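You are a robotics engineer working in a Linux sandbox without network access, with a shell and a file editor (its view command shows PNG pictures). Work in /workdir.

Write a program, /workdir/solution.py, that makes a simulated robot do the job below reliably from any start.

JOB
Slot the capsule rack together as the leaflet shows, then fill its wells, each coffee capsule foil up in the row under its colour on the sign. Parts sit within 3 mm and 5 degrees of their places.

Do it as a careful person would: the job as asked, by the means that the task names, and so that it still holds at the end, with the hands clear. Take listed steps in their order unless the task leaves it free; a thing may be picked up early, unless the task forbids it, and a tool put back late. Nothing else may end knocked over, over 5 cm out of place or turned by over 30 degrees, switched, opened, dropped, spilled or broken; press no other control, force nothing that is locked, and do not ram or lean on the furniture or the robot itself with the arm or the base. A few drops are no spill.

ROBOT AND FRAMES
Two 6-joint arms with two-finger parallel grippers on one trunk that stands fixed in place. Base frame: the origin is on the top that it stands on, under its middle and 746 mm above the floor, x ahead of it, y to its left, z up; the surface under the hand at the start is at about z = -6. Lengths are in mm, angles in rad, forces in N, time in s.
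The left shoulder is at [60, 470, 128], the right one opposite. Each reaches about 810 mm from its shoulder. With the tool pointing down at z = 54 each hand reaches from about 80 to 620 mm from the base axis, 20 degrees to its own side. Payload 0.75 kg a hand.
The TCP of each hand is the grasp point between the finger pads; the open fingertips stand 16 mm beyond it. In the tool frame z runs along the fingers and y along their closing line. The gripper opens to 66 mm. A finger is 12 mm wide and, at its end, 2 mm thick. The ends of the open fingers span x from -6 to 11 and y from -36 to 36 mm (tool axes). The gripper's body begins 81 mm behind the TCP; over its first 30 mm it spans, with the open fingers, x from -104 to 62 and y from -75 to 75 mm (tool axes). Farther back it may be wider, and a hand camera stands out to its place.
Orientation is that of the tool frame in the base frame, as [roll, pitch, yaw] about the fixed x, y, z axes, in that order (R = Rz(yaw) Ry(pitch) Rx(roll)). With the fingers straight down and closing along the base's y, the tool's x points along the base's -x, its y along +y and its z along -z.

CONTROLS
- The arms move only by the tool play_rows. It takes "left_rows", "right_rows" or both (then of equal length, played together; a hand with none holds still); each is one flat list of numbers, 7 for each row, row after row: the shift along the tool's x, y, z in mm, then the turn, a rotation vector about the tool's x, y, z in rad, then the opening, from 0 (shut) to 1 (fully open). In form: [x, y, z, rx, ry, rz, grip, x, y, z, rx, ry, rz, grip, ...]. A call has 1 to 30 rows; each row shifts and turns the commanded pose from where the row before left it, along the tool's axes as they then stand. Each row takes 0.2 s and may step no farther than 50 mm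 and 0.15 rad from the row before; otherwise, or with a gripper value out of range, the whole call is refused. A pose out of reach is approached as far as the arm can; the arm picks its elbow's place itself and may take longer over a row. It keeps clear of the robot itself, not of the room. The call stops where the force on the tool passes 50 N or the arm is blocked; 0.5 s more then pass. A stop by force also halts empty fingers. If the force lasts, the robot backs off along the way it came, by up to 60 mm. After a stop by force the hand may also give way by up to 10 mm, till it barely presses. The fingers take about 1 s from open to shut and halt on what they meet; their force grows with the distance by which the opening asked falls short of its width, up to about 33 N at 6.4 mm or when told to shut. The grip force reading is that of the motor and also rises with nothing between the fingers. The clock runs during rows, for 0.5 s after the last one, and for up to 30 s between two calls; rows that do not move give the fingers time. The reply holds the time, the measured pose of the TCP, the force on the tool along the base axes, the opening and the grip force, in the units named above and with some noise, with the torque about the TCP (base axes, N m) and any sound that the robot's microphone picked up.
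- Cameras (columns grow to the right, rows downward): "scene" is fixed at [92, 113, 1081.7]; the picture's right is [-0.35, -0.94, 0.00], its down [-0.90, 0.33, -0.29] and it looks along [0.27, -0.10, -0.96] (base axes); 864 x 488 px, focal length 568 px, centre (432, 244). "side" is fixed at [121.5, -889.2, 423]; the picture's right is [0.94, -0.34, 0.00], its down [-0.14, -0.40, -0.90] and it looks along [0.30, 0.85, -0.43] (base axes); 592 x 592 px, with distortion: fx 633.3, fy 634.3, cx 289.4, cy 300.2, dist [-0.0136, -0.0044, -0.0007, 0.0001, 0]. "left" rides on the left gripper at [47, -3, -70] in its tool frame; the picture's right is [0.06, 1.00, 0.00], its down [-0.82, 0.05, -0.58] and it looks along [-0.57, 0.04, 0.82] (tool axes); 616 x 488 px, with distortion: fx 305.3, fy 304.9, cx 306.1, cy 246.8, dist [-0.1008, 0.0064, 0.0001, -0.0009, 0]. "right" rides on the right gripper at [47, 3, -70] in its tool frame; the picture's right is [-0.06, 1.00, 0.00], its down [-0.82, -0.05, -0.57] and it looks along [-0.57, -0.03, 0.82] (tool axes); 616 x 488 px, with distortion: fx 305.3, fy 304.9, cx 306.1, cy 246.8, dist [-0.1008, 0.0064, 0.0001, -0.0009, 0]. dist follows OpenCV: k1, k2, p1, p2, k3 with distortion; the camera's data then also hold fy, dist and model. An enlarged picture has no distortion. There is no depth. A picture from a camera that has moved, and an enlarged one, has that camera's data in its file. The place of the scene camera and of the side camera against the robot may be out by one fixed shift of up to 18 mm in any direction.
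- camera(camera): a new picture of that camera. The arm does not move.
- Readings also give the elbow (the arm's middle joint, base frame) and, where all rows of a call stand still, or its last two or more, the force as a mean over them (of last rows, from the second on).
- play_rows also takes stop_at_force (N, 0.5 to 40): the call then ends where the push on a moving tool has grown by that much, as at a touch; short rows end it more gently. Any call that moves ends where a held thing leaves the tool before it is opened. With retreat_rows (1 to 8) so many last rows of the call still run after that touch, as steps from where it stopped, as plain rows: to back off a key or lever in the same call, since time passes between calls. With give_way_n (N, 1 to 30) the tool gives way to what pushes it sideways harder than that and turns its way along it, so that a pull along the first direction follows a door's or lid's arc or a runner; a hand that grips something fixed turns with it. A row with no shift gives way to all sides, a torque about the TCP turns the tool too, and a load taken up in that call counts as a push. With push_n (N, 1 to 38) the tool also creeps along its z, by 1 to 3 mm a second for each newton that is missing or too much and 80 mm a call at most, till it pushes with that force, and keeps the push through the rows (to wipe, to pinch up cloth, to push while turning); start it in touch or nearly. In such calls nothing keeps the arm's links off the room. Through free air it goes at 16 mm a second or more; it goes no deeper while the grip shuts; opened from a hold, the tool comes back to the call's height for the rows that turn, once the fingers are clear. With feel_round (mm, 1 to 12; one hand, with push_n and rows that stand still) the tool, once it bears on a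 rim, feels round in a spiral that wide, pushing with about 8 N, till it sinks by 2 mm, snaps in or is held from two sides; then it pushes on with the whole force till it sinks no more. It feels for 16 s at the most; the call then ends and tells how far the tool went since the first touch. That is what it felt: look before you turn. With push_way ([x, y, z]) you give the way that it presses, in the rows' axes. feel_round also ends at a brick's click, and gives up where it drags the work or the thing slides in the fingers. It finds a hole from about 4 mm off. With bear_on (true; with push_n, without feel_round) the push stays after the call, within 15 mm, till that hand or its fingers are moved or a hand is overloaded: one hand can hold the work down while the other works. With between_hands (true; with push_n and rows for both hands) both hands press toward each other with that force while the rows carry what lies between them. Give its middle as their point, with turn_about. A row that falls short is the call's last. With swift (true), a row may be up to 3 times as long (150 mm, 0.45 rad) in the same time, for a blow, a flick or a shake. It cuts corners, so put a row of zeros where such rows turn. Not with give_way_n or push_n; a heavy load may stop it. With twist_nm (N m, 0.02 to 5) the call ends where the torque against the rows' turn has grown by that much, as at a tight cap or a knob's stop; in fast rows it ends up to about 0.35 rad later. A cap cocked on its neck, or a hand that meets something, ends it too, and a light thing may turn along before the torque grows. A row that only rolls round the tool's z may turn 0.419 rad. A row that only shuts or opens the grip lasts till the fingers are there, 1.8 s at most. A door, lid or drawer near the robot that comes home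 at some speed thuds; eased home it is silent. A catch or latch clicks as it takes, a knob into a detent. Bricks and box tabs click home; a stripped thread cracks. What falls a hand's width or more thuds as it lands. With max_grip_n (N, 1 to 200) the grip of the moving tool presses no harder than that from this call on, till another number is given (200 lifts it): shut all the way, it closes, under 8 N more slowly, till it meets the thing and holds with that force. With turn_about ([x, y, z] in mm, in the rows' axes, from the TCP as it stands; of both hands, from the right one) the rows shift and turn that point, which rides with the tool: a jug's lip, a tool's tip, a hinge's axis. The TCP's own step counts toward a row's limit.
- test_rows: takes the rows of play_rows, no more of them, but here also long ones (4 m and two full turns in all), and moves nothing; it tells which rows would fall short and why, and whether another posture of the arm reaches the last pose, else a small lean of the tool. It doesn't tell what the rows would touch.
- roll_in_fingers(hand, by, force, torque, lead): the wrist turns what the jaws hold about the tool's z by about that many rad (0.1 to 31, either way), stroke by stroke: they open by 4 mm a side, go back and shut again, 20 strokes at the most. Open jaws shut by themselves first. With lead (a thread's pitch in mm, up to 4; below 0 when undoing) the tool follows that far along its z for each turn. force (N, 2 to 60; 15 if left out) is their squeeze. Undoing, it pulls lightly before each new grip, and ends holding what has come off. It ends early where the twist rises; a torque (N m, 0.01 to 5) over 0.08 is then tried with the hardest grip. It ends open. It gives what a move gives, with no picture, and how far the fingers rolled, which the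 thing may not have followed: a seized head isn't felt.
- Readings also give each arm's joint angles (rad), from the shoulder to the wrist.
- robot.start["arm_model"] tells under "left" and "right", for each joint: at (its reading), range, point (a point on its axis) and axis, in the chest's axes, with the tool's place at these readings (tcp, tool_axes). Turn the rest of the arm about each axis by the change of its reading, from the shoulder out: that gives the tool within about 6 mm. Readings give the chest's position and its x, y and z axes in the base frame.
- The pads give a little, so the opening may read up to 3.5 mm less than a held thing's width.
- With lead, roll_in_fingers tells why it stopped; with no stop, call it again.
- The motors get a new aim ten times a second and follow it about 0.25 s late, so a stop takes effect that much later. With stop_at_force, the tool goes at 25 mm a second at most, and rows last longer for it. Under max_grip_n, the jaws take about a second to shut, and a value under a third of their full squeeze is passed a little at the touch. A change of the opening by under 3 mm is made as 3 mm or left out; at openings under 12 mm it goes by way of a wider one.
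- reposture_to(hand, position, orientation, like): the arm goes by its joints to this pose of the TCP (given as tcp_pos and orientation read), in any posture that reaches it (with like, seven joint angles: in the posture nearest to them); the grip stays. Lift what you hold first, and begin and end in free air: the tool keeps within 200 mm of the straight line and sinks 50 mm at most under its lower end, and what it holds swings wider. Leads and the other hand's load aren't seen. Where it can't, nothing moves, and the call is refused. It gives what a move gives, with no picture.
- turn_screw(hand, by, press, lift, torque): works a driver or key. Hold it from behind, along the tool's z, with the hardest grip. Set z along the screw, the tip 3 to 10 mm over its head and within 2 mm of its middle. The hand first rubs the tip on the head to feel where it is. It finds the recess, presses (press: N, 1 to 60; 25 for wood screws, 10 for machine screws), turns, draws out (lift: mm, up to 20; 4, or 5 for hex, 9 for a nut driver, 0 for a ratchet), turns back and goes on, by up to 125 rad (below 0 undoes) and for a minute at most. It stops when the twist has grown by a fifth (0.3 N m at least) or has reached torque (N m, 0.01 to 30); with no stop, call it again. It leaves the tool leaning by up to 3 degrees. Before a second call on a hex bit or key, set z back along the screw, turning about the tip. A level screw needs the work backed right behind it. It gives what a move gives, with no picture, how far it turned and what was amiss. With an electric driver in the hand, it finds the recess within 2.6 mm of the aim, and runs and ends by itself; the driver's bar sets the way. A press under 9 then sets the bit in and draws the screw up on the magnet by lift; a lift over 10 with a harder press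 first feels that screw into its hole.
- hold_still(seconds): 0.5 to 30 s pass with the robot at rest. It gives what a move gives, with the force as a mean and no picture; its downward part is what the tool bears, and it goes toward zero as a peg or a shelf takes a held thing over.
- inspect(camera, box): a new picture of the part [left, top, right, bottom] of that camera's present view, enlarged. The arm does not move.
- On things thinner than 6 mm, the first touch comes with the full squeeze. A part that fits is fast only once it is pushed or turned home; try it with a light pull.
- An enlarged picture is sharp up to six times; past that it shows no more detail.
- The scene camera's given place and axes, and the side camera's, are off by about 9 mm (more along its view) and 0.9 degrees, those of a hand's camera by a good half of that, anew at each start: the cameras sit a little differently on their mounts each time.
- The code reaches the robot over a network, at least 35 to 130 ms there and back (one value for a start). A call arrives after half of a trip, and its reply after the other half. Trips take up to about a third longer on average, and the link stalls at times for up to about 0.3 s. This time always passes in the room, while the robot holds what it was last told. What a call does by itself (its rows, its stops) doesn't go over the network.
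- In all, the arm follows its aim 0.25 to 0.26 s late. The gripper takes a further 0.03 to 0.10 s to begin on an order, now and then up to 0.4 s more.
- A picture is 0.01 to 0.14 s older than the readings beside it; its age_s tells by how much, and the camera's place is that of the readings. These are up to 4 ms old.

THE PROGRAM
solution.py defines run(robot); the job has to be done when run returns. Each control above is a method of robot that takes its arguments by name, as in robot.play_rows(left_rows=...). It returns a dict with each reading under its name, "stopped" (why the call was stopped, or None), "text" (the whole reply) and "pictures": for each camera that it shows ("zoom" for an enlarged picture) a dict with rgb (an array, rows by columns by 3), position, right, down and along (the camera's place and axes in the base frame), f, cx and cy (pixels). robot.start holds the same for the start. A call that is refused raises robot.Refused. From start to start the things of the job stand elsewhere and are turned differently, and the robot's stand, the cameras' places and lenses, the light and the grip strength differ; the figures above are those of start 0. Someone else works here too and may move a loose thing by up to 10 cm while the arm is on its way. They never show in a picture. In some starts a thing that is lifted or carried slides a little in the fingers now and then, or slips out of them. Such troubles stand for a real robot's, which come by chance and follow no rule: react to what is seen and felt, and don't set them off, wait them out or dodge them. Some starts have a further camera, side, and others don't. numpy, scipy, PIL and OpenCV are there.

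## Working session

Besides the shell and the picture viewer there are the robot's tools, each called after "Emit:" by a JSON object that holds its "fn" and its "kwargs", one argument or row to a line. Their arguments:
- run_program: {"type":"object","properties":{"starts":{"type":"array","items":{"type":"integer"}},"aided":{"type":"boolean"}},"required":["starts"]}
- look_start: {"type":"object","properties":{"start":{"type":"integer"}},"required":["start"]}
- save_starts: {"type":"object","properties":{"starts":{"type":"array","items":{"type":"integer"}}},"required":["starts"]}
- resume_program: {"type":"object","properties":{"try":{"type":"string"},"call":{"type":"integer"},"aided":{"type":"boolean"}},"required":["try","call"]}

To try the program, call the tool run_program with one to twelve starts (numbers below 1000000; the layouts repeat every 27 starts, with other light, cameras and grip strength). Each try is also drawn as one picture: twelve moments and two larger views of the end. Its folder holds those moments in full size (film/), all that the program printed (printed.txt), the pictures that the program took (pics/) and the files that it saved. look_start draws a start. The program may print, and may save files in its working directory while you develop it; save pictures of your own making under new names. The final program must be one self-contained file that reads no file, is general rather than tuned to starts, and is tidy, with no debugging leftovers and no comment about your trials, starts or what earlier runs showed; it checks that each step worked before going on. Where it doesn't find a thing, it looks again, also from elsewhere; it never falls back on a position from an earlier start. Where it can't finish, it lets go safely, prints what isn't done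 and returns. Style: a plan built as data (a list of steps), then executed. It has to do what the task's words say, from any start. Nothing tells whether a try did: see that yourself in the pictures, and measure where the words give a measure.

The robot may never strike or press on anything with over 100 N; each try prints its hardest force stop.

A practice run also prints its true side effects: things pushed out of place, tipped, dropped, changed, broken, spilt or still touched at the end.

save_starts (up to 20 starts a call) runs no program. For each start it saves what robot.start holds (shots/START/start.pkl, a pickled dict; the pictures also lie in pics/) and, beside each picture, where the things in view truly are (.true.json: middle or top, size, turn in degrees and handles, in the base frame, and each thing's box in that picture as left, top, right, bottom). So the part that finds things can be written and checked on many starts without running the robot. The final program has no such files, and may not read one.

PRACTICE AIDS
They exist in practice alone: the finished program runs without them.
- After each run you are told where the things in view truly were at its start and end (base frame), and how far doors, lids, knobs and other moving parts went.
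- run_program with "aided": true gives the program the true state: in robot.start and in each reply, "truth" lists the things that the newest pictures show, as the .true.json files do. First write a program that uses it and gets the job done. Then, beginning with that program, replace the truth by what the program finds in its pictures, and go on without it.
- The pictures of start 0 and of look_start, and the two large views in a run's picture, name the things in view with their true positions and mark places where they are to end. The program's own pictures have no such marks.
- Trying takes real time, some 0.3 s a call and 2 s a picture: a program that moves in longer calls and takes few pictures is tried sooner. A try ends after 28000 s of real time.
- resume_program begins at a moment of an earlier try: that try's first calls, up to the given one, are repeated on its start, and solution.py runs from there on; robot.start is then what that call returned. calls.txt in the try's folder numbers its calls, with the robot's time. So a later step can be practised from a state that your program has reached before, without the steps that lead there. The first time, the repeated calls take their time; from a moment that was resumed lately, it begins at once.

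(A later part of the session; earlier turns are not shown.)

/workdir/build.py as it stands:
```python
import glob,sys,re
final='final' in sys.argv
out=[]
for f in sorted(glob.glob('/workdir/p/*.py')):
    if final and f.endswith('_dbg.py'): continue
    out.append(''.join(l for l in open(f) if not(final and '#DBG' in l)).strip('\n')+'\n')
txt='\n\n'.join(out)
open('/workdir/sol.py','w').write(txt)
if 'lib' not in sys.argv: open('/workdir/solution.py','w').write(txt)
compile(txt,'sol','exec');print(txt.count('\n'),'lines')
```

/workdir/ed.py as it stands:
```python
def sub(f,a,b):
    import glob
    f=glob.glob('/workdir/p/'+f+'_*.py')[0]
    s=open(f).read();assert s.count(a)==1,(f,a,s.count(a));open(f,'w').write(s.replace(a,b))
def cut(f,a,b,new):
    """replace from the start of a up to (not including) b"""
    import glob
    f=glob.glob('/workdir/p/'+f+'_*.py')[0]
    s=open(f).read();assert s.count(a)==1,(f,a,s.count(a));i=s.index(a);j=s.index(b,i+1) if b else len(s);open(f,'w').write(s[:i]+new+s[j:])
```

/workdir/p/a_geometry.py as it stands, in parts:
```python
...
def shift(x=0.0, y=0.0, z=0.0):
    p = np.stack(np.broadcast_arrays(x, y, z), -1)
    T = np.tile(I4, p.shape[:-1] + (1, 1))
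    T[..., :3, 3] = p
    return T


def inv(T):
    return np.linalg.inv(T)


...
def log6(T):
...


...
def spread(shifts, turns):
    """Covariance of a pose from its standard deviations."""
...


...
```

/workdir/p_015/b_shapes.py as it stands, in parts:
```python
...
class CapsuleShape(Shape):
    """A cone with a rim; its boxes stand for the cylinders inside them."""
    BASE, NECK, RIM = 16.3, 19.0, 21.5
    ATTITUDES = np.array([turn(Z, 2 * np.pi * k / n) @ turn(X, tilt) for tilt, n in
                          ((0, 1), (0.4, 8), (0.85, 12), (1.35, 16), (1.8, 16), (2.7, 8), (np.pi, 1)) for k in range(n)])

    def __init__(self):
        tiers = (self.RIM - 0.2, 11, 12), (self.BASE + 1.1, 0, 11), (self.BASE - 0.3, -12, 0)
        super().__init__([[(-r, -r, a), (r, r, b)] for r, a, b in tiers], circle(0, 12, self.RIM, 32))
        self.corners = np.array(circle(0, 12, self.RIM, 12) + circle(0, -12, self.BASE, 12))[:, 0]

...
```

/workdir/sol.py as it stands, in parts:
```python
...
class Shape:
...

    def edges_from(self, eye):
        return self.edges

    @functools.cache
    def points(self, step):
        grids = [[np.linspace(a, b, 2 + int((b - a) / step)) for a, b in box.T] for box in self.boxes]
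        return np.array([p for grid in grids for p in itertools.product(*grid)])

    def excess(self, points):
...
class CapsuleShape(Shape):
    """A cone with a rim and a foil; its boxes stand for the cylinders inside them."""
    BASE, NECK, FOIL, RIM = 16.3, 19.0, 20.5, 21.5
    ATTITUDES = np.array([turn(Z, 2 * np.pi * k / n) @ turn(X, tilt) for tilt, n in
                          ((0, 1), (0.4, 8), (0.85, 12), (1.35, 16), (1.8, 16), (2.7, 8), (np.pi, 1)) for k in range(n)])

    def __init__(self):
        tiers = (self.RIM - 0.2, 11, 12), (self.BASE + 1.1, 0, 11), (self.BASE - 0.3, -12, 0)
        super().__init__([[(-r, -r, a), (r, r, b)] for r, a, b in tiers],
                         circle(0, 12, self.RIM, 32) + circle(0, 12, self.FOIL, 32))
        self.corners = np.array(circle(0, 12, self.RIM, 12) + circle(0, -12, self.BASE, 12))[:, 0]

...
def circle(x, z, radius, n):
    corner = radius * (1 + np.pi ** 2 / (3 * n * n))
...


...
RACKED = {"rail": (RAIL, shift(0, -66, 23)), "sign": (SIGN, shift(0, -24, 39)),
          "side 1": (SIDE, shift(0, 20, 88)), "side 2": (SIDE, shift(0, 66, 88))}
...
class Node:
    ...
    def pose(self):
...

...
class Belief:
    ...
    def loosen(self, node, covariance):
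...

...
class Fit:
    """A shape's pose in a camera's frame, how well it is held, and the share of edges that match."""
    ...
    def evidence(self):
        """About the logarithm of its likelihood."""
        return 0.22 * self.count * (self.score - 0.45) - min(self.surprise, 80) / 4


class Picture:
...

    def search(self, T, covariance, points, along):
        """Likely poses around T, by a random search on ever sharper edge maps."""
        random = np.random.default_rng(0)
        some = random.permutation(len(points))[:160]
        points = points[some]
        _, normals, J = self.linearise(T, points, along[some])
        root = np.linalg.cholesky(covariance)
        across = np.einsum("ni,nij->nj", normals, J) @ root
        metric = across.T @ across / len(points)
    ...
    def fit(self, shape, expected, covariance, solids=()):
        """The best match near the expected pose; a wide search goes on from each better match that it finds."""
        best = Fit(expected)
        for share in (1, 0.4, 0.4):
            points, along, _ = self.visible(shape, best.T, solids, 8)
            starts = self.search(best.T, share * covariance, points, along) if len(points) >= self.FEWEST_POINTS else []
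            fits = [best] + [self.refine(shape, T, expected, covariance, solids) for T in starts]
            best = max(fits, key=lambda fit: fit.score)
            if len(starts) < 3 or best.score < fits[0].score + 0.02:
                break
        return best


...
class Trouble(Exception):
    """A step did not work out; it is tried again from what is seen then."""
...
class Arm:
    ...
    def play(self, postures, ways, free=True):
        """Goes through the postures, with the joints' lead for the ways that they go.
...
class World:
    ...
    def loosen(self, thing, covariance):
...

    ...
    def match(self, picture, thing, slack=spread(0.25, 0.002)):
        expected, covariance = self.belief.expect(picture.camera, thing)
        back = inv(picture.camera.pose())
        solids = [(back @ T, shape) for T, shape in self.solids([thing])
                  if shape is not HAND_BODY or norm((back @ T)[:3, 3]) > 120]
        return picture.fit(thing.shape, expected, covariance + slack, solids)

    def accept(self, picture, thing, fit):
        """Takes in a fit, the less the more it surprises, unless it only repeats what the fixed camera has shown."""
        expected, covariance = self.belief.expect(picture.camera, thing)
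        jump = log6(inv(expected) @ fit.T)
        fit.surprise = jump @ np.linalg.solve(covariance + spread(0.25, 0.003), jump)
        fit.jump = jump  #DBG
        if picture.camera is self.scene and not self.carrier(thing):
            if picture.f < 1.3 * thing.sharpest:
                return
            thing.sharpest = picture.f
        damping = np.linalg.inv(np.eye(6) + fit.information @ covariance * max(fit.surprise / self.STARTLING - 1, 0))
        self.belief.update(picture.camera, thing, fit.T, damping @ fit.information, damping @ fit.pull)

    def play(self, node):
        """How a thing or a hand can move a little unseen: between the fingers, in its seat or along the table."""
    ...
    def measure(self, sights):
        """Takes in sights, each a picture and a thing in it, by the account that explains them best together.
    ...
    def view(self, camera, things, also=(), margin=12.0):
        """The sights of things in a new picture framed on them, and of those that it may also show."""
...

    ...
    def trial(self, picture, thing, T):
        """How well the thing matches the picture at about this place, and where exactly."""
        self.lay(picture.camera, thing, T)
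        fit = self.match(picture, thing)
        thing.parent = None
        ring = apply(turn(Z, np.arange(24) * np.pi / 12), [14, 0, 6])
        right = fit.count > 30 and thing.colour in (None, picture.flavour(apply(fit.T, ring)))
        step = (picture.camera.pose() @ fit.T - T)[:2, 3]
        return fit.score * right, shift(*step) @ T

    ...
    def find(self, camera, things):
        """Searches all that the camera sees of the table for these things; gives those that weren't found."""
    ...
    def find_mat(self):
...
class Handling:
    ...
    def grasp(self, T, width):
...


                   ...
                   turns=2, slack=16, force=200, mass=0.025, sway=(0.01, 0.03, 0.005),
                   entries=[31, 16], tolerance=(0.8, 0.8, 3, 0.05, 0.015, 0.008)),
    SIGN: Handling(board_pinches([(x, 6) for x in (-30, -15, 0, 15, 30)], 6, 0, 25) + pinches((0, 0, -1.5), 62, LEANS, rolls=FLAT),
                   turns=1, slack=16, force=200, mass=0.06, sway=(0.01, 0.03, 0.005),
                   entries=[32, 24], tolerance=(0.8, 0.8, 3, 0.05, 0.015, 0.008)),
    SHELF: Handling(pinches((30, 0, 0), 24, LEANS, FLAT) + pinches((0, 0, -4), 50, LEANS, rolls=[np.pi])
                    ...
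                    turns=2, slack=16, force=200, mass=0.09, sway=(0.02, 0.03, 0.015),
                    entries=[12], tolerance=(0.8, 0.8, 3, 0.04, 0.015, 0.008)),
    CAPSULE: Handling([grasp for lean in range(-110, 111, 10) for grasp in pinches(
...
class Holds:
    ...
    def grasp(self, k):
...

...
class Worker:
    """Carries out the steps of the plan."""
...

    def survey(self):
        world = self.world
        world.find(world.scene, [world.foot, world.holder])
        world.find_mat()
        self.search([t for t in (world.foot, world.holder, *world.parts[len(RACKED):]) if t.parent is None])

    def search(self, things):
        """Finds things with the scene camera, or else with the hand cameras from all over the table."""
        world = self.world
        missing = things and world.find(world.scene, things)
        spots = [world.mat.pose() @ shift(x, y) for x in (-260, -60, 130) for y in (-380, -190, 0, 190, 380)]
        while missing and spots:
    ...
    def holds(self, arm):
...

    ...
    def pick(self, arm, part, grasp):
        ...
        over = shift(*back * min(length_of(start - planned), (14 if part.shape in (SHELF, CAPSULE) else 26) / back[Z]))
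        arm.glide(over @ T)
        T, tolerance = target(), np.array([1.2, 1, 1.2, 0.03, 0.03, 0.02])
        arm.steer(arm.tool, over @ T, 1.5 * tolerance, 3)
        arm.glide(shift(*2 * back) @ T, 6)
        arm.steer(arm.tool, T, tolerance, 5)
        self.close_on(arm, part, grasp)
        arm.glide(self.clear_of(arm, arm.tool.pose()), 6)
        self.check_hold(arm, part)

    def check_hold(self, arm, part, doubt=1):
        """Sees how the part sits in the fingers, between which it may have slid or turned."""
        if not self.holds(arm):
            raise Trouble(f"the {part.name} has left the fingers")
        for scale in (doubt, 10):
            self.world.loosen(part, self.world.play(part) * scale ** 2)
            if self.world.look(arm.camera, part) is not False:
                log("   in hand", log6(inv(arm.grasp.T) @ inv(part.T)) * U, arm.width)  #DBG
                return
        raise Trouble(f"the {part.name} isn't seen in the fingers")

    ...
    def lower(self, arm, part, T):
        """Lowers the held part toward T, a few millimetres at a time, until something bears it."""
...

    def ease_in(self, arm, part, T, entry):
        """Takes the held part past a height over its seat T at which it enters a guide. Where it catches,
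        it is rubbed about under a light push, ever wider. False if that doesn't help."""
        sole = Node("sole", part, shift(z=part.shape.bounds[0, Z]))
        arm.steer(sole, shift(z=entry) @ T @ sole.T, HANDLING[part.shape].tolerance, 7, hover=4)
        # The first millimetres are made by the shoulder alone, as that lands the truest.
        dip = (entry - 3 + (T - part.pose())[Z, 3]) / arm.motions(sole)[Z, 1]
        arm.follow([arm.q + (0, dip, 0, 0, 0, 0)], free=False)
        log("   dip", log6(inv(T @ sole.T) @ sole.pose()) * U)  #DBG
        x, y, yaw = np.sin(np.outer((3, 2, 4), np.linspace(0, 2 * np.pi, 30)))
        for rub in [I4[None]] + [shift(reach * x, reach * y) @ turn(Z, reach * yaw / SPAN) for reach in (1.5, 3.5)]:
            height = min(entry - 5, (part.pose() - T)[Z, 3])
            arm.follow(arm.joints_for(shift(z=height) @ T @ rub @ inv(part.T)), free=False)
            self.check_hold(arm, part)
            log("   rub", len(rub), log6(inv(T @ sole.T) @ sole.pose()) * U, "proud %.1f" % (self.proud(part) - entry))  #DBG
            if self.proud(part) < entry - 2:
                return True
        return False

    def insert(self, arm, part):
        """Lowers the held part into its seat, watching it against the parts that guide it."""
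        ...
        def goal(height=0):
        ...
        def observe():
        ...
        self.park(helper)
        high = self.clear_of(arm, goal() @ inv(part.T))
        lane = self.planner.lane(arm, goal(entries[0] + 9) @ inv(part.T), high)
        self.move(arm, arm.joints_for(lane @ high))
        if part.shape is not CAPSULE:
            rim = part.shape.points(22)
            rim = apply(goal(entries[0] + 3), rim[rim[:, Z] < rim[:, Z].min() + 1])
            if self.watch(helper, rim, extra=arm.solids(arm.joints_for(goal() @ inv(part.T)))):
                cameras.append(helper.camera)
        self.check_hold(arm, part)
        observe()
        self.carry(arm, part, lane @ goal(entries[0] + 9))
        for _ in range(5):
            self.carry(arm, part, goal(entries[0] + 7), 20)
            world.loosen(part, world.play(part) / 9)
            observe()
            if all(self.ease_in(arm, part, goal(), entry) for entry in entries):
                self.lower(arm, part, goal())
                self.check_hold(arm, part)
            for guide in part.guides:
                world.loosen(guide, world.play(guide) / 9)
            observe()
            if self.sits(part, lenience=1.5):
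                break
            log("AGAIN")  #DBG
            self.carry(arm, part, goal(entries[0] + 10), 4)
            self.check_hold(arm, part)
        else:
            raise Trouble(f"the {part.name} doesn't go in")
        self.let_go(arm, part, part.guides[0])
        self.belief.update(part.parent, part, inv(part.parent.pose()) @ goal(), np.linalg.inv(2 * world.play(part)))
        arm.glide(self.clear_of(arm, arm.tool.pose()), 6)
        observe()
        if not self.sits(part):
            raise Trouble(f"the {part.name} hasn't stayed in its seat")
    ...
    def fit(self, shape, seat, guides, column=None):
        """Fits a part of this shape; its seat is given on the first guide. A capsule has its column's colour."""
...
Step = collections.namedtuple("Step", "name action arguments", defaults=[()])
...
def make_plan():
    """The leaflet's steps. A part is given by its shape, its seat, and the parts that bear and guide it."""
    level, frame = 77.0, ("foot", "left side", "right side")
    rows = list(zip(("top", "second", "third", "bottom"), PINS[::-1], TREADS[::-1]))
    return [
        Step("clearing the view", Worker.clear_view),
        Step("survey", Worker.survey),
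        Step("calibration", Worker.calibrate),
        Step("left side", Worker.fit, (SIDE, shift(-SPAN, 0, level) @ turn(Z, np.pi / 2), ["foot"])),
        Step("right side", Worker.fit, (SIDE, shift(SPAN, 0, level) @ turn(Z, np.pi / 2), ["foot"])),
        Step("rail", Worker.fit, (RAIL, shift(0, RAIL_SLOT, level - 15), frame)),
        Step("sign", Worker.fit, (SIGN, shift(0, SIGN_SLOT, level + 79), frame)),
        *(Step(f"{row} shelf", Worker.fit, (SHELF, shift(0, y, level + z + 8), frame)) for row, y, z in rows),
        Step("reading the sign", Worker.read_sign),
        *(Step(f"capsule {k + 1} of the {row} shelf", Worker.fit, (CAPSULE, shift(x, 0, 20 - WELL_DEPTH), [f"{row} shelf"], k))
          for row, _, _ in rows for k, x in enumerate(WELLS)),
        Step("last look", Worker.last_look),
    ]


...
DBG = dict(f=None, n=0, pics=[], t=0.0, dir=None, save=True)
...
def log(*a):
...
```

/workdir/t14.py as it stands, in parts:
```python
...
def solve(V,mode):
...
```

```bash
cd /workdir && ./lg 016_start19 207 215 all | cut -c1-90; ./lg 016_start19 303 303.2 all | cut -c1-90;  ./lg 016_start11 301 302 all | cut -c1-90; ./lg 016_start11 421 426 | cut -c1-90
```

```text
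 207.7 #57 left side 1 0.59/370 [-0.6 -0.2 -0.7 4.9 -29.8 -1.8] 2
 207.7 in hand [0.7 0.1 0.7 -6.9 21. 4.3] 11.5
 207.7 rub 30 [1. -1. 3. 0.8 -25.1 -5.2] proud -4.1
 209.4 MOVED ['side 1'] 0.7 ['side 1 0.51/383 1']
 209.4 #58 left side 1 0.60/354 [0.1 0.1 -0.1 -4.8 -0.7 -3.7] 0
 209.4 in hand [0.8 0.1 0.6 -12.8 21.8 3.5] 11.5
 209.4 MOVED ['side 1'] 21.3 ['side 1 0.56/298 0']
 209.4 #59 scene foot 0.88/367 [-0.8 0.9 0. 0.5 0.5 -0.9] 7
 209.4 #59 scene side 1 0.87/88 [-0.5 0.4 0.2 0.9 -1.9 0.3] 3
 209.4 #60 left foot 0.90/421 [-0.2 -0.1 0.1 1. 0.2 -1.5] 1
 209.4 #60 left side 1 0.59/279 [0.5 -0.2 0.2 14. 15.5 9.6] 0
 209.4 #61 right foot 0.93/163 [-0.3 0.3 -0. 0.2 0.4 -1.6] 2
 209.4 #61 right side 1 0.71/321 [-0.3 0.1 0.2 1.1 2.2 0.4] 2
 209.4 off [0.6 -0.5 1.1 13.2 8.6 1.1]
 209.4 grip 22 -> 21.5 0.1 None
 214.6 #62 scene foot 0.86/371 [0.1 0.1 0.1 -0.1 0.5 -0.3] 0
 214.6 #62 scene side 1 0.90/121 [0.1 0.4 0.2 1.3 -2.7 1.3] 1
 214.6 #63 left foot 0.75/553 [-0.7 0.1 0.4 2.3 0.2 -0.8] 4
 214.6 #63 left side 1 0.68/266 [-0.4 0.3 -0.2 -0. -2.6 -2.4] 2
 214.6 #64 right foot 0.94/164 [-0. 0.2 -0. 0.2 -0. -0.4] 0
 214.6 #64 right side 1 0.73/362 [-0.1 0.1 -0. 1.8 2.3 1.5] 1
 214.6 off [0.2 0.2 0.2 4. 0.8 1.3]
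 214.6 ===== 4_0 right side cpu 50 calls 116
 214.6 PICK left side 2 [28.5 0. -6.9 0. -174.5 0.] at [511.7 352.1 89.5]
 303.1 #99 left rail 0.85/196 [0.1 -0. 0.2 -1.8 -3.2 -0.6] 0
 303.1 in hand [1.1 -0.1 -0.4 -7.5 0.7 3.9] 4.8
 303.1 MOVED ['side 1'] 8.0 ['side 1 0.50/335 2']
 303.1 #100 scene foot 0.91/255 [-0.1 0. 0. -0.2 -1.4 -1.1] 0
 303.1 #100 scene side 1 0.87/122 [0.4 0.2 0.3 1.3 -1.8 -0.6] 2
 303.1 #100 scene side 2 0.84/107 [0.1 0.9 0.2 -7. 0.7 3.3] 9
 303.1 #100 scene rail 0.83/64 [-0.1 0. -0.2 0.6 -3.2 -2.1] 0
 303.1 #101 left foot 0.78/126 [-0.5 0.1 -0.4 1.1 -0.1 0.6] 2
 303.1 #101 left side 1 0.83/31 [0.3 -0.4 0.1 -1.7 -0.8 -3.3] 3
 303.1 #101 left rail 0.88/185 [0. -0.1 0. -0.8 0.3 0.1] 0
 303.1 #102 right foot 0.71/172 [0.3 0.1 -0.2 1.2 -1.1 -0.9] 2
 303.1 #102 right side 1 0.65/321 [-0.2 1.2 -0.9 -12.8 2.2 2.] 0
 303.1 #102 right side 2 0.70/88 [0.1 0. -0.2 -1.3 -0.6 0.9] 1
 303.1 #102 right rail 0.82/154 [-0. -0.2 -0.2 0.2 0.2 -0.7] 1
 303.1 off [0.3 0.5 1. 2.3 -3.2 2.]
 303.1 grip 16 -> 15.9 0.1 None
 301.9 MOVED ['side 2'] 0.5 ['side 2 0.61/342 2']
 301.9 #87 left side 2 0.70/338 [1.1 -0. -4.6 6.9 40.3 5.5] 3
 301.9 in hand [1. 0.2 -5.5 9.7 -21.5 -1.5] 11.5
 301.9 MOVED ['side 2', 'left hand'] 16.5 ['foot 0.54/238 1', 'side 2 0.27/316 0']
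 301.9 #88 scene foot 0.86/289 [0. -0.1 0. -0.1 -0.3 0.5] 0
 301.9 #88 scene side 2 0.91/34 [0.2 0.2 0. 1.2 -0.1 1.7] 0
 301.9 #89 left foot 0.54/242 [0.7 0.2 0.5 1.3 -0.3 -0.6] 0
 301.9 #89 left side 2 0.64/343 [-1. 0.6 0.2 -0.5 0.5 -4.1] 2
 301.9 #90 right foot 0.90/282 [-0.2 0.2 -0.1 -0.6 0.5 -1.5] 1
 301.9 #90 right side 2 0.75/308 [-1.6 -1.4 6.5 -2.9 -26.4 -2.2] 5
 301.9 off [1.8 1.2 30.4 3. 10.2 0.4]
 421.6 in hand [0.4 -0.4 0.8 -1.9 -0.1 10.6] 5.0
 421.6 rub 1 [-1.2 -0. 19.6 4.7 7.1 9.1] proud -3.6
 424.9 in hand [1. -0.4 0.6 -4.4 -29.9 7.9] 5.0
 424.9 off [1.8 -0.1 4.4 3.9 33. -2.]
 424.9 AGAIN
```

```bash
cd /workdir && ./lg 016_start19 0 66 all | cut -c1-100 | head -60
```

```text
 0.0 ===== 0_0 clearing the view cpu 0 calls 0
 14.0 ===== 1_0 survey cpu 0 calls 6
 14.0 #2 scene foot 0.85/559 [0. 0. 13.2 2.1 6.9 1.1] 1
 14.0 #3 scene holder 0.83/648 [-0. -0. -0.2 -1.2 3.9 25.2] 1
 14.0 #6 scene shelf 1 0.70/580 [-0. 0.6 -0.4 19. 11.9 7.5] 0
 14.0 #7 scene shelf 2 0.65/543 [0.1 -0. -1.7 -89.9 28.5 22.8] 1
 14.0 #8 scene shelf 3 0.82/446 [0. 0. -0.3 0. 1. 15.9] 0
 14.0 #9 scene shelf 4 0.87/426 [-0. -0. -1.2 3.4 -1.9 17.5] 2
 14.0 #10 scene purple c 1 0.87/146 [0. -0. -0.6 13.6 7.9 -79.9] 2
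 14.0 #11 scene purple c 2 0.86/144 [-0. -0. -0.3 -3.7 7.6 25.] 1
 14.0 #12 scene purple c 3 0.93/134 [0. -0. -0.3 0.5 3.8 -57.7] 0
 14.0 #13 scene purple c 4 0.96/134 [-0. -0. -1.1 0.9 17.5 -72.2] 4
 14.0 #14 scene orange c 1 0.87/147 [0. 0. -0.2 2.4 8.2 -39.1] 0
 14.0 #15 scene orange c 2 0.89/142 [-0. -0. -0.3 7.5 2.8 -74.7] 1
 14.0 #16 scene orange c 3 0.85/139 [0. 0.1 -0.3 -0.7 10.6 -15.3] 1
 14.0 #17 scene orange c 4 0.88/140 [0. 0. -0.4 9.9 -1.3 8.8] 1
 14.0 #18 scene teal c 1 0.88/138 [0. -0. -0.1 1.4 4.8 -45.] 0
 14.0 no teal c 2 at [506. -170.5 19.1] 0.58 19
 14.0 #20 scene teal c 2 0.95/132 [-0. 0. -0.5 -8. 7.8 6.] 1
 14.0 no teal c 3 at [505.8 -171. 19.1] 0.60 21
 14.0 no teal c 3 at [577.6 -235.6 19.1] 0.61 22
 14.0 no teal c 4 at [505.8 -171. 19.1] 0.58 23
 14.0 no teal c 4 at [577.5 -235.6 19.1] 0.61 24
 55.4 #26 right teal c 3 0.68/132 [-0. -2.4 -5.6 -381.8 -54. -36.3] 6
 55.4 #27 right teal c 4 0.78/120 [0. 0. 9.9 -5.8 -47.7 50.] 3
 65.8 ===== 2_0 calibration cpu 44 calls 35
 65.8 CAL left [0. 0. 0. 0. 0. 0.] [-0. -0. 0. -0. -0. -0.] [0. 0. 0. 0. 0. 0.]
 65.8 CAL right [-2.5 1. 0.7 25. 18.1 17.9] [-0.3 0.1 0.6 0.5 0.1 0.6] [0. -0. 0.1 0.3 0.5 0.]
```

```bash
cd /workdir && ./sh 016_start19 19 22 26 27
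```

```text
(no output)
```

View /tmp/a.png

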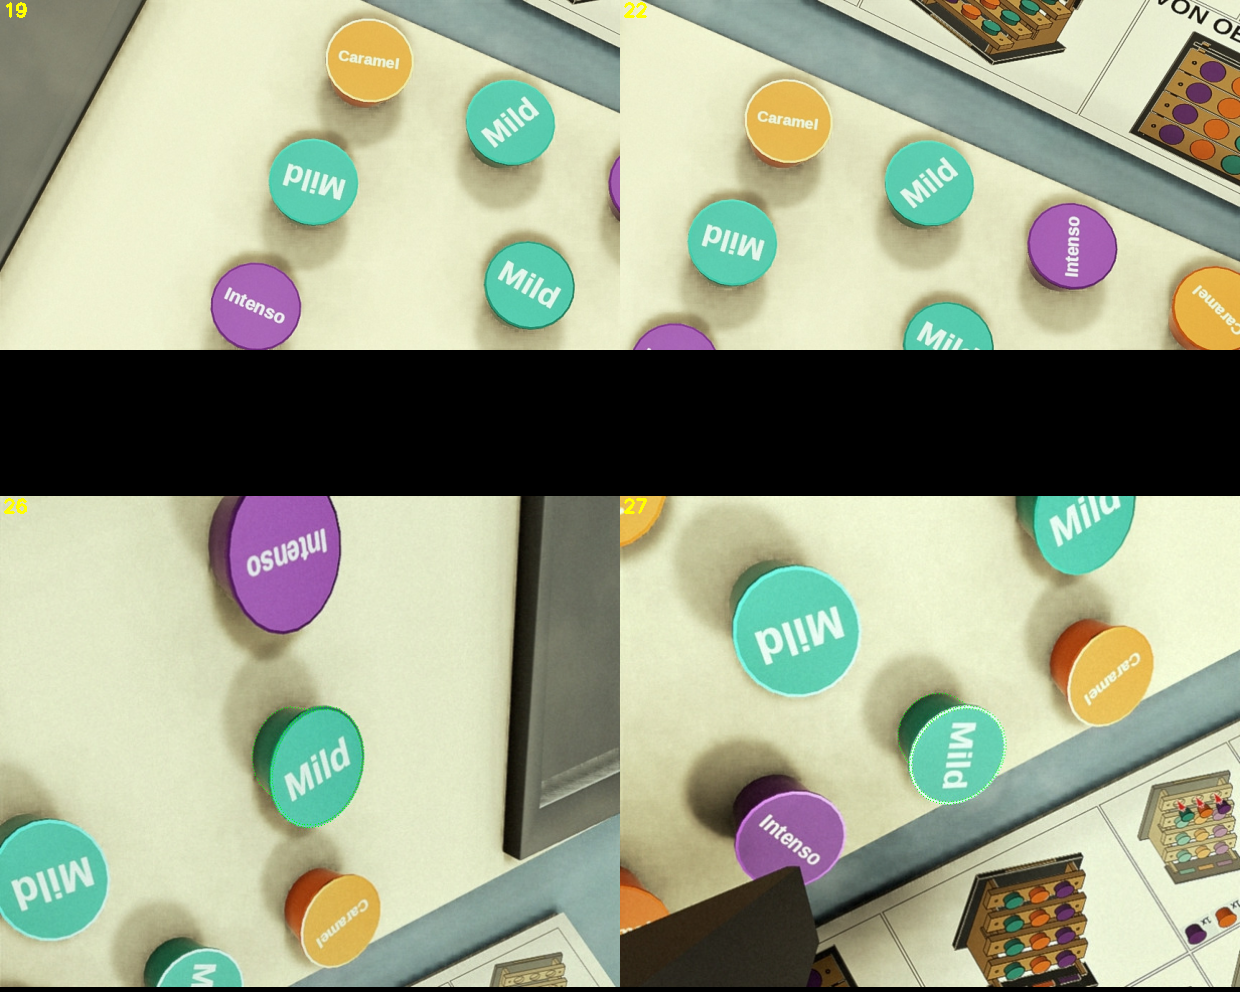

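```bash
cd /workdir && python - <<'E'
from ed import *
sub('b','''    """A cone with a rim and a foil; its boxes stand for the cylinders inside them."""
    BASE, NECK, FOIL, RIM = 16.3, 19.0, 20.5, 21.5''','''    """A cone with a rim; its boxes stand for the cylinders inside them."""
    BASE, NECK, RIM = 16.3, 19.0, 21.4''')
sub('b','''for r, a, b in tiers],
                         circle(0, 12, self.RIM, 32) + circle(0, 12, self.FOIL, 32))''','''for r, a, b in tiers], circle(0, 12, self.RIM, 32))''')
sub('b','''        return self.edges

    @functools.cache''','''        return self.edges

    def vagueness(self, eye):
        """By how much a fit may be off although its edges match well."""
        return np.zeros((6, 6))

    @functools.cache''')
sub('b','''    def edges_from(self, eye):
        """The rim,''','''    def vagueness(self, eye):
        """The edge of the foil can be taken for that of the rim, a millimetre farther out."""
        return spread(0.3, 0.05) + np.outer(*[np.r_[0.025 * eye, 0, 0, 0]] * 2)

    def edges_from(self, eye):
        """The rim,''')
sub('f','''        return picture.fit(thing.shape, expected, covariance + slack, solids)''','''        return picture.fit(thing.shape, expected, covariance + slack + thing.shape.vagueness(inv(expected)[:3, 3]), solids)''')
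sub('f','''        jump = log6(inv(expected) @ fit.T)
        fit.surprise = jump @ np.linalg.solve(covariance + spread(0.25, 0.003), jump)''','''        jump, noise = log6(inv(expected) @ fit.T), thing.shape.vagueness(inv(expected)[:3, 3])
        fit.surprise = jump @ np.linalg.solve(covariance + noise + spread(0.25, 0.003), jump)''')
sub('f','''fit.information @ covariance * max(fit.surprise / self.STARTLING - 1, 0))''','''fit.information @ (noise + covariance * max(fit.surprise / self.STARTLING - 1, 0)))''')
sub('f','''        step = (picture.camera.pose() @ fit.T - T)[:2, 3]
        return fit.score * right, shift(*step) @ T''','''        eye = picture.camera.pose()
        ray = eye[:3, :3] @ fit.T[:3, 3]
        return fit.score * right, shift(*(eye - T)[:3, 3] + ray * (height - eye[Z, 3]) / ray[Z]) @ T''')
sub('f','''        fit = self.match(picture, thing)
        thing.parent = None
''','''        fit, height = self.match(picture, thing), thing.pose()[Z, 3]
        thing.parent = None
''')
sub('d','''        """About the logarithm of its likelihood."""
        return 0.22 * self.count * (self.score - 0.45) - min(self.surprise, 80) / 4''','''        """About the logarithm of its likelihood; many points tell little more than a hundred."""
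        return 36 * self.count / (self.count + 120) * (self.score - 0.45) - min(self.surprise, 80) / 4''')
sub('d','''        best = Fit(expected)
        for share in (1, 0.4, 0.4):''','''        def merit(fit):
            strayed = log6(inv(expected) @ fit.T)
            return fit.score - min(strayed @ np.linalg.solve(covariance, strayed), 15) / 100

        best = Fit(expected)
        for share in (1, 0.4, 0.4):''')
sub('d','''            best = max(fits, key=lambda fit: fit.score)
''','''            best = max(fits, key=merit)
''')
sub('g','entries=[31, 16]','entries=[30, 14.5]')
sub('g','entries=[32, 24]','entries=[32, 24, 8]')
sub('g','entries=[12]','entries=[11.5]')
sub('i','level - 15)','level - 14)')
sub('i','level + z + 8)','level + z + 8.5)')
# check_hold with helper
cut('h','    def check_hold','    def aim','''    def check_hold(self, arm, part, cameras=()):
        """Sees how the part sits in the fingers, between which it may have slid or turned."""
        if not self.holds(arm):
            raise Trouble(f"the {part.name} has left the fingers")
        sights = [sight for camera in cameras or [arm.camera] for sight in self.world.view(camera, [part])]
        for scale in (1, 10):
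            self.world.loosen(part, self.world.play(part) * scale ** 2)
            if self.world.measure(sights)[part] is not False:
                log("   in hand", log6(inv(arm.grasp.T) @ inv(part.T)) * U, arm.width)  #DBG
                return
        raise Trouble(f"the {part.name} isn't seen in the fingers")

''')
sub('h','def ease_in(self, arm, part, T, entry):','def ease_in(self, arm, part, T, entry, cameras):')
sub('h','''            self.check_hold(arm, part)
            log("   rub"''','''            self.check_hold(arm, part, cameras)
            log("   rub"''')
sub('h','''                cameras.append(helper.camera)
        self.check_hold(arm, part)''','''                cameras.insert(0, helper.camera)
        self.check_hold(arm, part, cameras)''')
sub('h','''goal(), entry) for entry in entries):
                self.lower(arm, part, goal())
                self.check_hold(arm, part)
            for guide in part.guides:
                world.loosen(guide, world.play(guide) / 9)
            observe()''','''goal(), entry, cameras) for entry in entries):
                self.lower(arm, part, goal())
            for thing in (part, *part.guides):
                world.loosen(thing, world.play(thing) / (9 if thing is world.foot else 2))
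            observe()''')
sub('h','''goal(entries[0] + 10), 4)
            self.check_hold(arm, part)''','''goal(entries[0] + 10), 4)
            self.check_hold(arm, part, cameras)''')
cut('h','    def survey','    def search','''    def survey(self):
        world = self.world
        missing = world.find(world.scene, [world.foot, world.holder])
        world.find_mat()
        self.search(missing)
        world.find(world.scene, world.parts[len(RACKED):])

    def find_the_rest(self):
        self.search([part for part in self.world.parts if part.parent is None])

''')
sub('i','''        Step("calibration", Worker.calibrate),
''','''        Step("calibration", Worker.calibrate),
        Step("finding the rest", Worker.find_the_rest),
''')
E
python build.py; echo '{}' > opt.json; cat t21.py
```

```text
2135 lines
import sys;sys.path.insert(0,'src')
from dbg import *
DBG['save']=False;DBG['echo']=True
class Rep:
    """replays recorded scene pictures: picks the zoom that best contains the requested box"""
    def __init__(s,run,ns):
        s.start=pickle.load(open('shots/%s/start.pkl'%run.split('start')[1],'rb'));s.P=[loadpic(run,n) for n in ns]
    def inspect(s,camera,box):
        p0=s.P[0]
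        if box[2]-box[0]>800:return {'pictures':{'zoom':p0}}
        c=(np.array(box).reshape(2,2).mean(0)-[p0['cx'],p0['cy']])/p0['f'];z=864/(box[2]-box[0])*p0['f']
        return {'pictures':{'zoom':min(s.P,key=lambda p:norm(c*p['f']+[p['cx']-432,p['cy']-244])+600*abs(np.log(p['f']/z)))}}
if __name__=='__main__':
    w=World(Rep('010_start3',range(1,22)));t=time.time()
    for a in w.arms:a.joints.read(Worker.rest_posture(None,a))
    print(w.find(w.scene,[w.foot,w.holder]));w.find_mat();print(w.find(w.scene,w.parts[4:]),time.time()-t)
    for c in w.parts[8:]:
        T=c.pose();print(c.name,T[:3,3],'tilt %.0f'%np.degrees(np.arccos(T[2,2])),apply(inv(w.mat.pose()),T[:3,3]))
```

```bash
cd /workdir && sed -i 's/Worker.rest_posture(None,a)/tucked([.9 if a.hand=="left" else -.9,0,0,0,0,0])/; s/Rep(.010_start3.,range(1,22))/Rep(sys.argv[1],range(1,int(sys.argv[2])))/' t21.py && python t21.py 016_start19 25 | grep -v "#" | cut -c1-100
```

```text
[]
[] 5.61004376411438
purple capsule 1 [ 534.85 -388.04   16.8 ] tilt 0 [  81.65 -417.5    11.99]
purple capsule 2 [ 591.21 -305.29   16.81] tilt 0 [ 148.19 -342.68   12.  ]
purple capsule 3 [ 437.7  -175.91   16.81] tilt 0 [  12.59 -194.64   12.  ]
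purple capsule 4 [ 285.52 -215.84   16.81] tilt 0 [-143.47 -214.66   12.  ]
orange capsule 1 [ 600.95 -378.66   16.81] tilt 0 [ 148.41 -416.69   12.  ]
orange capsule 2 [ 466.41 -396.39   16.8 ] tilt 0 [  12.7  -416.97   11.99]
orange capsule 3 [ 571.61 -158.69   16.8 ] tilt 0 [ 147.6  -194.78   11.99]
orange capsule 4 [ 456.2 -324.1   16.8] tilt 0 [  11.88 -343.97   12.  ]
teal capsule 1 [ 516.69 -279.76   16.81] tilt 0 [  77.56 -307.78   12.  ]
teal capsule 2 [ 504.91 -167.16   16.81] tilt 0 [  80.36 -194.6    12.  ]
teal capsule 3 [ 294.36 -137.08   16.81] tilt 0 [-124.57 -137.69   12.  ]
teal capsule 4 [ 581.67 -231.94   16.81] tilt 0 [ 148.15 -268.72   12.  ]
```

Emit:
{"fn": "run_program", "kwargs": {
  "starts": [107,118,122,125,129,130]
}}

```text
start 107: the program ran to its end; ended at 845 s after 601 calls; force stops 0; side effects: none; picture: runs/017_start107/film.png
truly, at the start (base frame, mm): slate foot middle [376.0, 44.0, 12.0], turned -2.0 degrees; stepped side middle [537.0, 314.0, 93.0], turned -90.0 degrees; stepped side middle [491.0, 314.0, 93.0], turned -90.0 degrees; cross rail middle [405.0, 315.0, 28.0], turned -90.0 degrees; flavour sign middle [447.0, 315.0, 44.0], turned -90.0 degrees; capsule shelf middle [331.0, 315.0, 13.0], turned -89.0 degrees; coffee capsule middle [395.0, -190.0, 17.0], turned -90.0 degrees; coffee capsule middle [395.0, -338.0, 17.0], turned 4.0 degrees; coffee capsule middle [395.0, -264.0, 17.0], turned -43.0 degrees; capsule shelf middle [197.0, 237.0, 11.0], turned -90.0 degrees; coffee capsule middle [536.0, -258.0, 17.0], turned -72.0 degrees; coffee capsule middle [540.0, -146.0, 17.0], turned 79.0 degrees; coffee capsule middle [463.0, -190.0, 17.0], turned 98.0 degrees; capsule shelf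 middle [323.0, -300.0, 13.0], turned -91.0 degrees; coffee capsule middle [462.0, -412.0, 17.0], turned -121.0 degrees; coffee capsule middle [394.0, -412.0, 17.0], turned 51.0 degrees
truly, at the end (base frame, mm): slate foot middle [376.0, 44.0, 12.0], turned -2.0 degrees; stepped side middle [163.0, 195.0, 15.0], turned 106.0 degrees; stepped side middle [464.0, 40.0, 89.0], turned 88.0 degrees; cross rail middle [371.0, 45.0, 59.0], turned -2.0 degrees; flavour sign middle [114.0, 119.0, 13.0], turned 124.0 degrees; capsule shelf middle [331.0, 315.0, 13.0], turned -89.0 degrees; coffee capsule middle [395.0, -190.0, 17.0], turned -90.0 degrees; coffee capsule middle [395.0, -338.0, 17.0], turned 4.0 degrees; coffee capsule middle [395.0, -264.0, 17.0], turned -43.0 degrees; capsule shelf middle [198.0, 237.0, 11.0], turned -90.0 degrees; coffee capsule middle [536.0, -258.0, 17.0], turned -72.0 degrees; coffee capsule middle [540.0, -146.0, 17.0], turned 79.0 degrees; coffee capsule middle [463.0, -190.0, 17.0], turned 98.0 degrees; capsule shelf middle [323.0, -300.0, 13.0], turned -91.0 degrees; coffee capsule middle [462.0, -412.0, 17.0], turned -121.0 degrees; coffee capsule middle [394.0, -412.0, 17.0], turned 51.0 degrees
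right side: the left arm was stopped: stopped in row 10 (left hand): the held thing left the tool; the commanded pose is now the measured one
sign: the sign doesn't go in
sign: there is no clear way for the left arm
sign: the fingers missed the sign
sign: the fingers missed the sign
sign: the fingers missed the sign
Not done: sign, top shelf, second shelf, third shelf, bottom shelf, reading the sign, capsule 1 of the top shelf, capsule 2 of the top shelf, capsule 3 of the top shelf, capsule 1 of the second shelf, capsule 2 of the second shelf, capsule 3 of the second shelf, capsule 1 of the third shelf, capsule 2 of the third shelf, capsule 3 of the third shelf, capsule 1 of the bottom shelf, capsule 2 of the bottom shelf, capsule 3 of the bottom shelf, last look

start 118: the program ran to its end; ended at 1169 s after 908 calls; force stops 0; side effects: none; picture: runs/017_start118/film.png
truly, at the start (base frame, mm): slate foot middle [358.0, -8.0, 8.0], turned -93.0 degrees; stepped side middle [543.0, 294.0, 89.0], turned -93.0 degrees; stepped side middle [497.0, 296.0, 89.0], turned -93.0 degrees; cross rail middle [411.0, 300.0, 24.0], turned -93.0 degrees; flavour sign middle [453.0, 298.0, 40.0], turned -93.0 degrees; capsule shelf middle [337.0, 304.0, 9.0], turned -91.0 degrees; coffee capsule middle [382.0, -204.0, 13.0], turned -93.0 degrees; coffee capsule middle [375.0, -352.0, 13.0], turned 1.0 degrees; coffee capsule middle [224.0, -217.0, 13.0], turned 52.0 degrees; capsule shelf middle [199.0, 247.0, 9.0], turned 130.0 degrees; coffee capsule middle [446.0, -281.0, 13.0], turned 142.0 degrees; coffee capsule middle [517.0, -210.0, 13.0], turned -77.0 degrees; coffee capsule middle [450.0, -207.0, 13.0], turned 95.0 degrees; capsule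 shelf middle [305.0, -311.0, 9.0], turned -94.0 degrees; coffee capsule middle [440.0, -429.0, 13.0], turned -124.0 degrees; coffee capsule middle [372.0, -426.0, 13.0], turned 48.0 degrees
truly, at the end (base frame, mm): slate foot middle [359.0, -8.0, 8.0], turned -93.0 degrees; stepped side middle [355.0, -103.0, 85.0], turned -3.0 degrees; stepped side middle [363.0, 87.0, 85.0], turned -3.0 degrees; cross rail middle [360.0, -8.0, 72.0], turned -93.0 degrees; flavour sign middle [463.0, -12.0, 164.0], turned -93.0 degrees; capsule shelf middle [375.0, -8.0, 95.0], turned 87.0 degrees; coffee capsule middle [430.0, 48.0, 130.0], turned 55.0 degrees; coffee capsule middle [375.0, -9.0, 106.0], turned -107.0 degrees; coffee capsule middle [372.0, -68.0, 106.0], turned 152.0 degrees; capsule shelf middle [323.0, -6.0, 71.0], turned 87.0 degrees; coffee capsule middle [378.0, 51.0, 106.0], turned -141.0 degrees; coffee capsule middle [427.0, -11.0, 130.0], turned -126.0 degrees; coffee capsule middle [425.0, -71.0, 130.0], turned 18.0 degrees; capsule shelf middle [427.0, -11.0, 119.0], turned 88.0 degrees; coffee capsule middle [270.0, -64.0, 58.0], turned 173.0 degrees; coffee capsule middle [322.0, -6.0, 82.0], turned 178.0 degrees
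capsule 1 of the top shelf: the purple capsule 4 has turned too far in the fingers
capsule 3 of the bottom shelf: the shelf 1 isn't where it should be
capsule 3 of the bottom shelf: the shelf 1 isn't where it should be
capsule 3 of the bottom shelf: the shelf 1 isn't where it should be
capsule 3 of the bottom shelf: the shelf 1 isn't where it should be
The rack is built and filled.

start 122: the program ran to its end; ended at 1024 s after 847 calls; force stops 0; side effects: none; picture: runs/017_start122/film.png
truly, at the start (base frame, mm): slate foot middle [340.0, 24.0, 14.0], turned -78.0 degrees; stepped side middle [535.0, 329.0, 95.0], turned -90.0 degrees; stepped side middle [489.0, 329.0, 95.0], turned -90.0 degrees; cross rail middle [403.0, 330.0, 30.0], turned -90.0 degrees; flavour sign middle [445.0, 329.0, 46.0], turned -90.0 degrees; capsule shelf middle [329.0, 330.0, 15.0], turned -89.0 degrees; coffee capsule middle [393.0, -175.0, 19.0], turned -90.0 degrees; coffee capsule middle [392.0, -323.0, 19.0], turned 4.0 degrees; coffee capsule middle [392.0, -249.0, 19.0], turned -43.0 degrees; capsule shelf middle [229.0, 379.0, 15.0], turned 89.0 degrees; coffee capsule middle [460.0, -250.0, 19.0], turned 145.0 degrees; coffee capsule middle [531.0, -131.0, 19.0], turned 117.0 degrees; coffee capsule middle [461.0, -176.0, 19.0], turned 98.0 degrees; capsule shelf middle [320.0, -285.0, 15.0], turned -91.0 degrees; coffee capsule middle [459.0, -398.0, 19.0], turned -121.0 degrees; coffee capsule middle [391.0, -397.0, 19.0], turned 51.0 degrees
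truly, at the end (base frame, mm): slate foot middle [340.0, 24.0, 14.0], turned -78.0 degrees; stepped side middle [360.0, -69.0, 91.0], turned 12.0 degrees; stepped side middle [322.0, 117.0, 91.0], turned 12.0 degrees; cross rail middle [342.0, 24.0, 77.0], turned 102.0 degrees; flavour sign middle [443.0, 45.0, 170.0], turned -78.0 degrees; capsule shelf middle [408.0, 37.0, 125.0], turned 102.0 degrees; coffee capsule middle [397.0, 97.0, 136.0], turned 160.0 degrees; coffee capsule middle [357.0, 28.0, 112.0], turned 90.0 degrees; coffee capsule middle [369.0, -31.0, 112.0], turned -121.0 degrees; capsule shelf middle [255.0, 6.0, 53.0], turned -79.0 degrees; coffee capsule middle [345.0, 87.0, 112.0], turned -138.0 degrees; coffee capsule middle [408.0, 37.0, 136.0], turned 102.0 degrees; coffee capsule middle [421.0, -21.0, 136.0], turned 127.0 degrees; capsule shelf middle [357.0, 28.0, 101.0], turned 102.0 degrees; coffee capsule middle [244.0, 65.0, 64.0], turned -168.0 degrees; coffee capsule middle [305.0, 18.0, 88.0], turned -54.0 degrees
bottom shelf: the shelf 2 isn't where it was
The rack is built and filled.

start 125: the program ran to its end; ended at 1513 s after 1077 calls; force stops 0; side effects: none; picture: runs/017_start125/film.png
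truly, at the start (base frame, mm): slate foot middle [395.0, 41.0, 9.0], turned 169.0 degrees; stepped side middle [535.0, 310.0, 90.0], turned -92.0 degrees; stepped side middle [489.0, 312.0, 90.0], turned -92.0 degrees; cross rail middle [403.0, 316.0, 25.0], turned -92.0 degrees; flavour sign middle [445.0, 314.0, 41.0], turned -92.0 degrees; capsule shelf middle [329.0, 319.0, 10.0], turned -91.0 degrees; coffee capsule middle [376.0, -189.0, 14.0], turned -92.0 degrees; coffee capsule middle [370.0, -337.0, 14.0], turned 2.0 degrees; coffee capsule middle [373.0, -263.0, 14.0], turned -45.0 degrees; capsule shelf middle [80.0, 248.0, 2.0], turned 97.0 degrees; coffee capsule middle [441.0, -265.0, 14.0], turned 143.0 degrees; coffee capsule middle [512.0, -194.0, 14.0], turned -76.0 degrees; coffee capsule middle [434.0, -200.0, 14.0], turned 176.0 degrees; capsule shelf middle [300.0, -296.0, 10.0], turned -93.0 degrees; coffee capsule middle [436.0, -413.0, 14.0], turned -123.0 degrees; coffee capsule middle [368.0, -411.0, 14.0], turned 49.0 degrees
truly, at the end (base frame, mm): slate foot middle [395.0, 40.0, 9.0], turned 169.0 degrees; stepped side middle [303.0, 59.0, 86.0], turned -102.0 degrees; stepped side middle [489.0, 21.0, 86.0], turned -102.0 degrees; cross rail middle [395.0, 38.0, 73.0], turned -11.0 degrees; flavour sign middle [375.0, -62.0, 165.0], turned 169.0 degrees; capsule shelf middle [383.0, -28.0, 120.0], turned -11.0 degrees; coffee capsule middle [441.0, -40.0, 131.0], turned 118.0 degrees; coffee capsule middle [393.0, 24.0, 107.0], turned -72.0 degrees; coffee capsule middle [452.0, 12.0, 107.0], turned -101.0 degrees; capsule shelf middle [393.0, 24.0, 96.0], turned -11.0 degrees; coffee capsule middle [335.0, 37.0, 107.0],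 turned -120.0 degrees; coffee capsule middle [383.0, -28.0, 131.0], turned 92.0 degrees; coffee capsule middle [323.0, -16.0, 131.0], turned -3.0 degrees; capsule shelf middle [403.0, 75.0, 72.0], turned -12.0 degrees; coffee capsule middle [355.0, 137.0, 59.0], turned 145.0 degrees; coffee capsule middle [403.0, 74.0, 83.0], turned 52.0 degrees
The rack is built and filled.

start 129: the program ran to its end; ended at 1038 s after 845 calls; force stops 0; side effects: none; picture: runs/017_start129/film.png
truly, at the start (base frame, mm): slate foot middle [383.0, 83.0, 12.0], turned -2.0 degrees; stepped side middle [561.0, 340.0, 93.0], turned -91.0 degrees; stepped side middle [515.0, 341.0, 93.0], turned -91.0 degrees; cross rail middle [429.0, 343.0, 28.0], turned -91.0 degrees; flavour sign middle [471.0, 342.0, 44.0], turned -91.0 degrees; capsule shelf middle [313.0, 372.0, 13.0], turned 89.0 degrees; coffee capsule middle [480.0, -159.0, 17.0], turned -43.0 degrees; coffee capsule middle [411.0, -310.0, 17.0], turned 3.0 degrees; coffee capsule middle [412.0, -236.0, 17.0], turned -44.0 degrees; capsule shelf middle [233.0, 371.0, 13.0], turned -94.0 degrees; coffee capsule middle [480.0, -237.0, 17.0], turned 144.0 degrees; coffee capsule middle [554.0, -141.0, 17.0], turned 60.0 degrees; coffee capsule middle [394.0, -81.0, 17.0], turned -7.0 degrees; capsule shelf middle [339.0, -271.0, 13.0], turned -92.0 degrees; coffee capsule middle [477.0, -385.0, 17.0], turned -122.0 degrees; coffee capsule middle [263.0, -384.0, 17.0], turned 123.0 degrees
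truly, at the end (base frame, mm): slate foot middle [384.0, 83.0, 12.0], turned -2.0 degrees; stepped side middle [479.0, 80.0, 89.0], turned 88.0 degrees; stepped side middle [289.0, 87.0, 89.0], turned 88.0 degrees; cross rail middle [384.0, 84.0, 76.0], turned -2.0 degrees; flavour sign middle [387.0, 187.0, 168.0], turned -2.0 degrees; capsule shelf middle [386.0, 151.0, 123.0], turned -2.0 degrees; coffee capsule middle [326.0, 154.0, 134.0], turned -67.0 degrees; coffee capsule middle [385.0, 98.0, 110.0], turned 152.0 degrees; coffee capsule middle [445.0, 97.0, 110.0], turned -58.0 degrees; capsule shelf middle [385.0, 99.0, 99.0], turned 178.0 degrees; coffee capsule middle [325.0, 101.0, 110.0], turned 108.0 degrees; coffee capsule middle [387.0, 152.0, 134.0], turned 151.0 degrees; coffee capsule middle [446.0, 148.0, 134.0], turned -25.0 degrees; capsule shelf middle [382.0, -4.0, 51.0], turned 178.0 degrees; coffee capsule middle [322.0, -2.0, 62.0], turned -121.0 degrees; coffee capsule middle [384.0, 48.0, 86.0], turned -1.0 degrees
The rack is built and filled.

start 130: the program ran to its end; ended at 1014 s after 846 calls; force stops 0; side effects: none; picture: runs/017_start130/film.png
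truly, at the start (base frame, mm): slate foot middle [377.0, 55.0, 9.0], turned -97.0 degrees; stepped side middle [584.0, 342.0, 90.0], turned -97.0 degrees; stepped side middle [539.0, 348.0, 90.0], turned -97.0 degrees; cross rail middle [453.0, 358.0, 25.0], turned -97.0 degrees; flavour sign middle [495.0, 353.0, 41.0], turned -97.0 degrees; capsule shelf middle [382.0, 345.0, 10.0], turned 81.0 degrees; coffee capsule middle [386.0, -143.0, 14.0], turned -97.0 degrees; coffee capsule middle [368.0, -290.0, 14.0], turned -3.0 degrees; coffee capsule middle [377.0, -216.0, 14.0], turned -50.0 degrees; capsule shelf middle [218.0, 330.0, 9.0], turned -177.0 degrees; coffee capsule middle [444.0, -224.0, 14.0], turned 138.0 degrees; coffee capsule middle [521.0, -159.0, 14.0], turned -81.0 degrees; coffee capsule middle [453.0, -151.0, 14.0], turned 91.0 degrees; capsule shelf middle [301.0, -243.0, 10.0], turned -98.0 degrees; coffee capsule middle [427.0, -371.0, 14.0], turned -128.0 degrees; coffee capsule middle [359.0, -363.0, 14.0], turned 44.0 degrees
truly, at the end (base frame, mm): slate foot middle [378.0, 55.0, 9.0], turned -97.0 degrees; stepped side middle [367.0, -40.0, 86.0], turned -7.0 degrees; stepped side middle [391.0, 149.0, 86.0], turned -7.0 degrees; cross rail middle [380.0, 54.0, 73.0], turned -97.0 degrees; flavour sign middle [482.0, 42.0, 165.0], turned -97.0 degrees; capsule shelf middle [447.0, 47.0, 120.0], turned -97.0 degrees; coffee capsule middle [454.0, 106.0, 131.0], turned -60.0 degrees; coffee capsule middle [395.0, 53.0, 107.0], turned -100.0 degrees; coffee capsule middle [388.0, -6.0, 107.0], turned -162.0 degrees; capsule shelf middle [395.0, 53.0, 96.0], turned 83.0 degrees; coffee capsule middle [403.0, 113.0, 107.0],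 turned -170.0 degrees; coffee capsule middle [447.0, 47.0, 131.0], turned -60.0 degrees; coffee capsule middle [439.0, -13.0, 131.0], turned 12.0 degrees; capsule shelf middle [344.0, 59.0, 72.0], turned 83.0 degrees; coffee capsule middle [300.0, 125.0, 59.0], turned -31.0 degrees; coffee capsule middle [344.0, 59.0, 83.0], turned 127.0 degrees
capsule 3 of the top shelf: the teal capsule 3 isn't where it should be
capsule 2 of the bottom shelf: the orange capsule 1 isn't where it was
The rack is built and filled.
```

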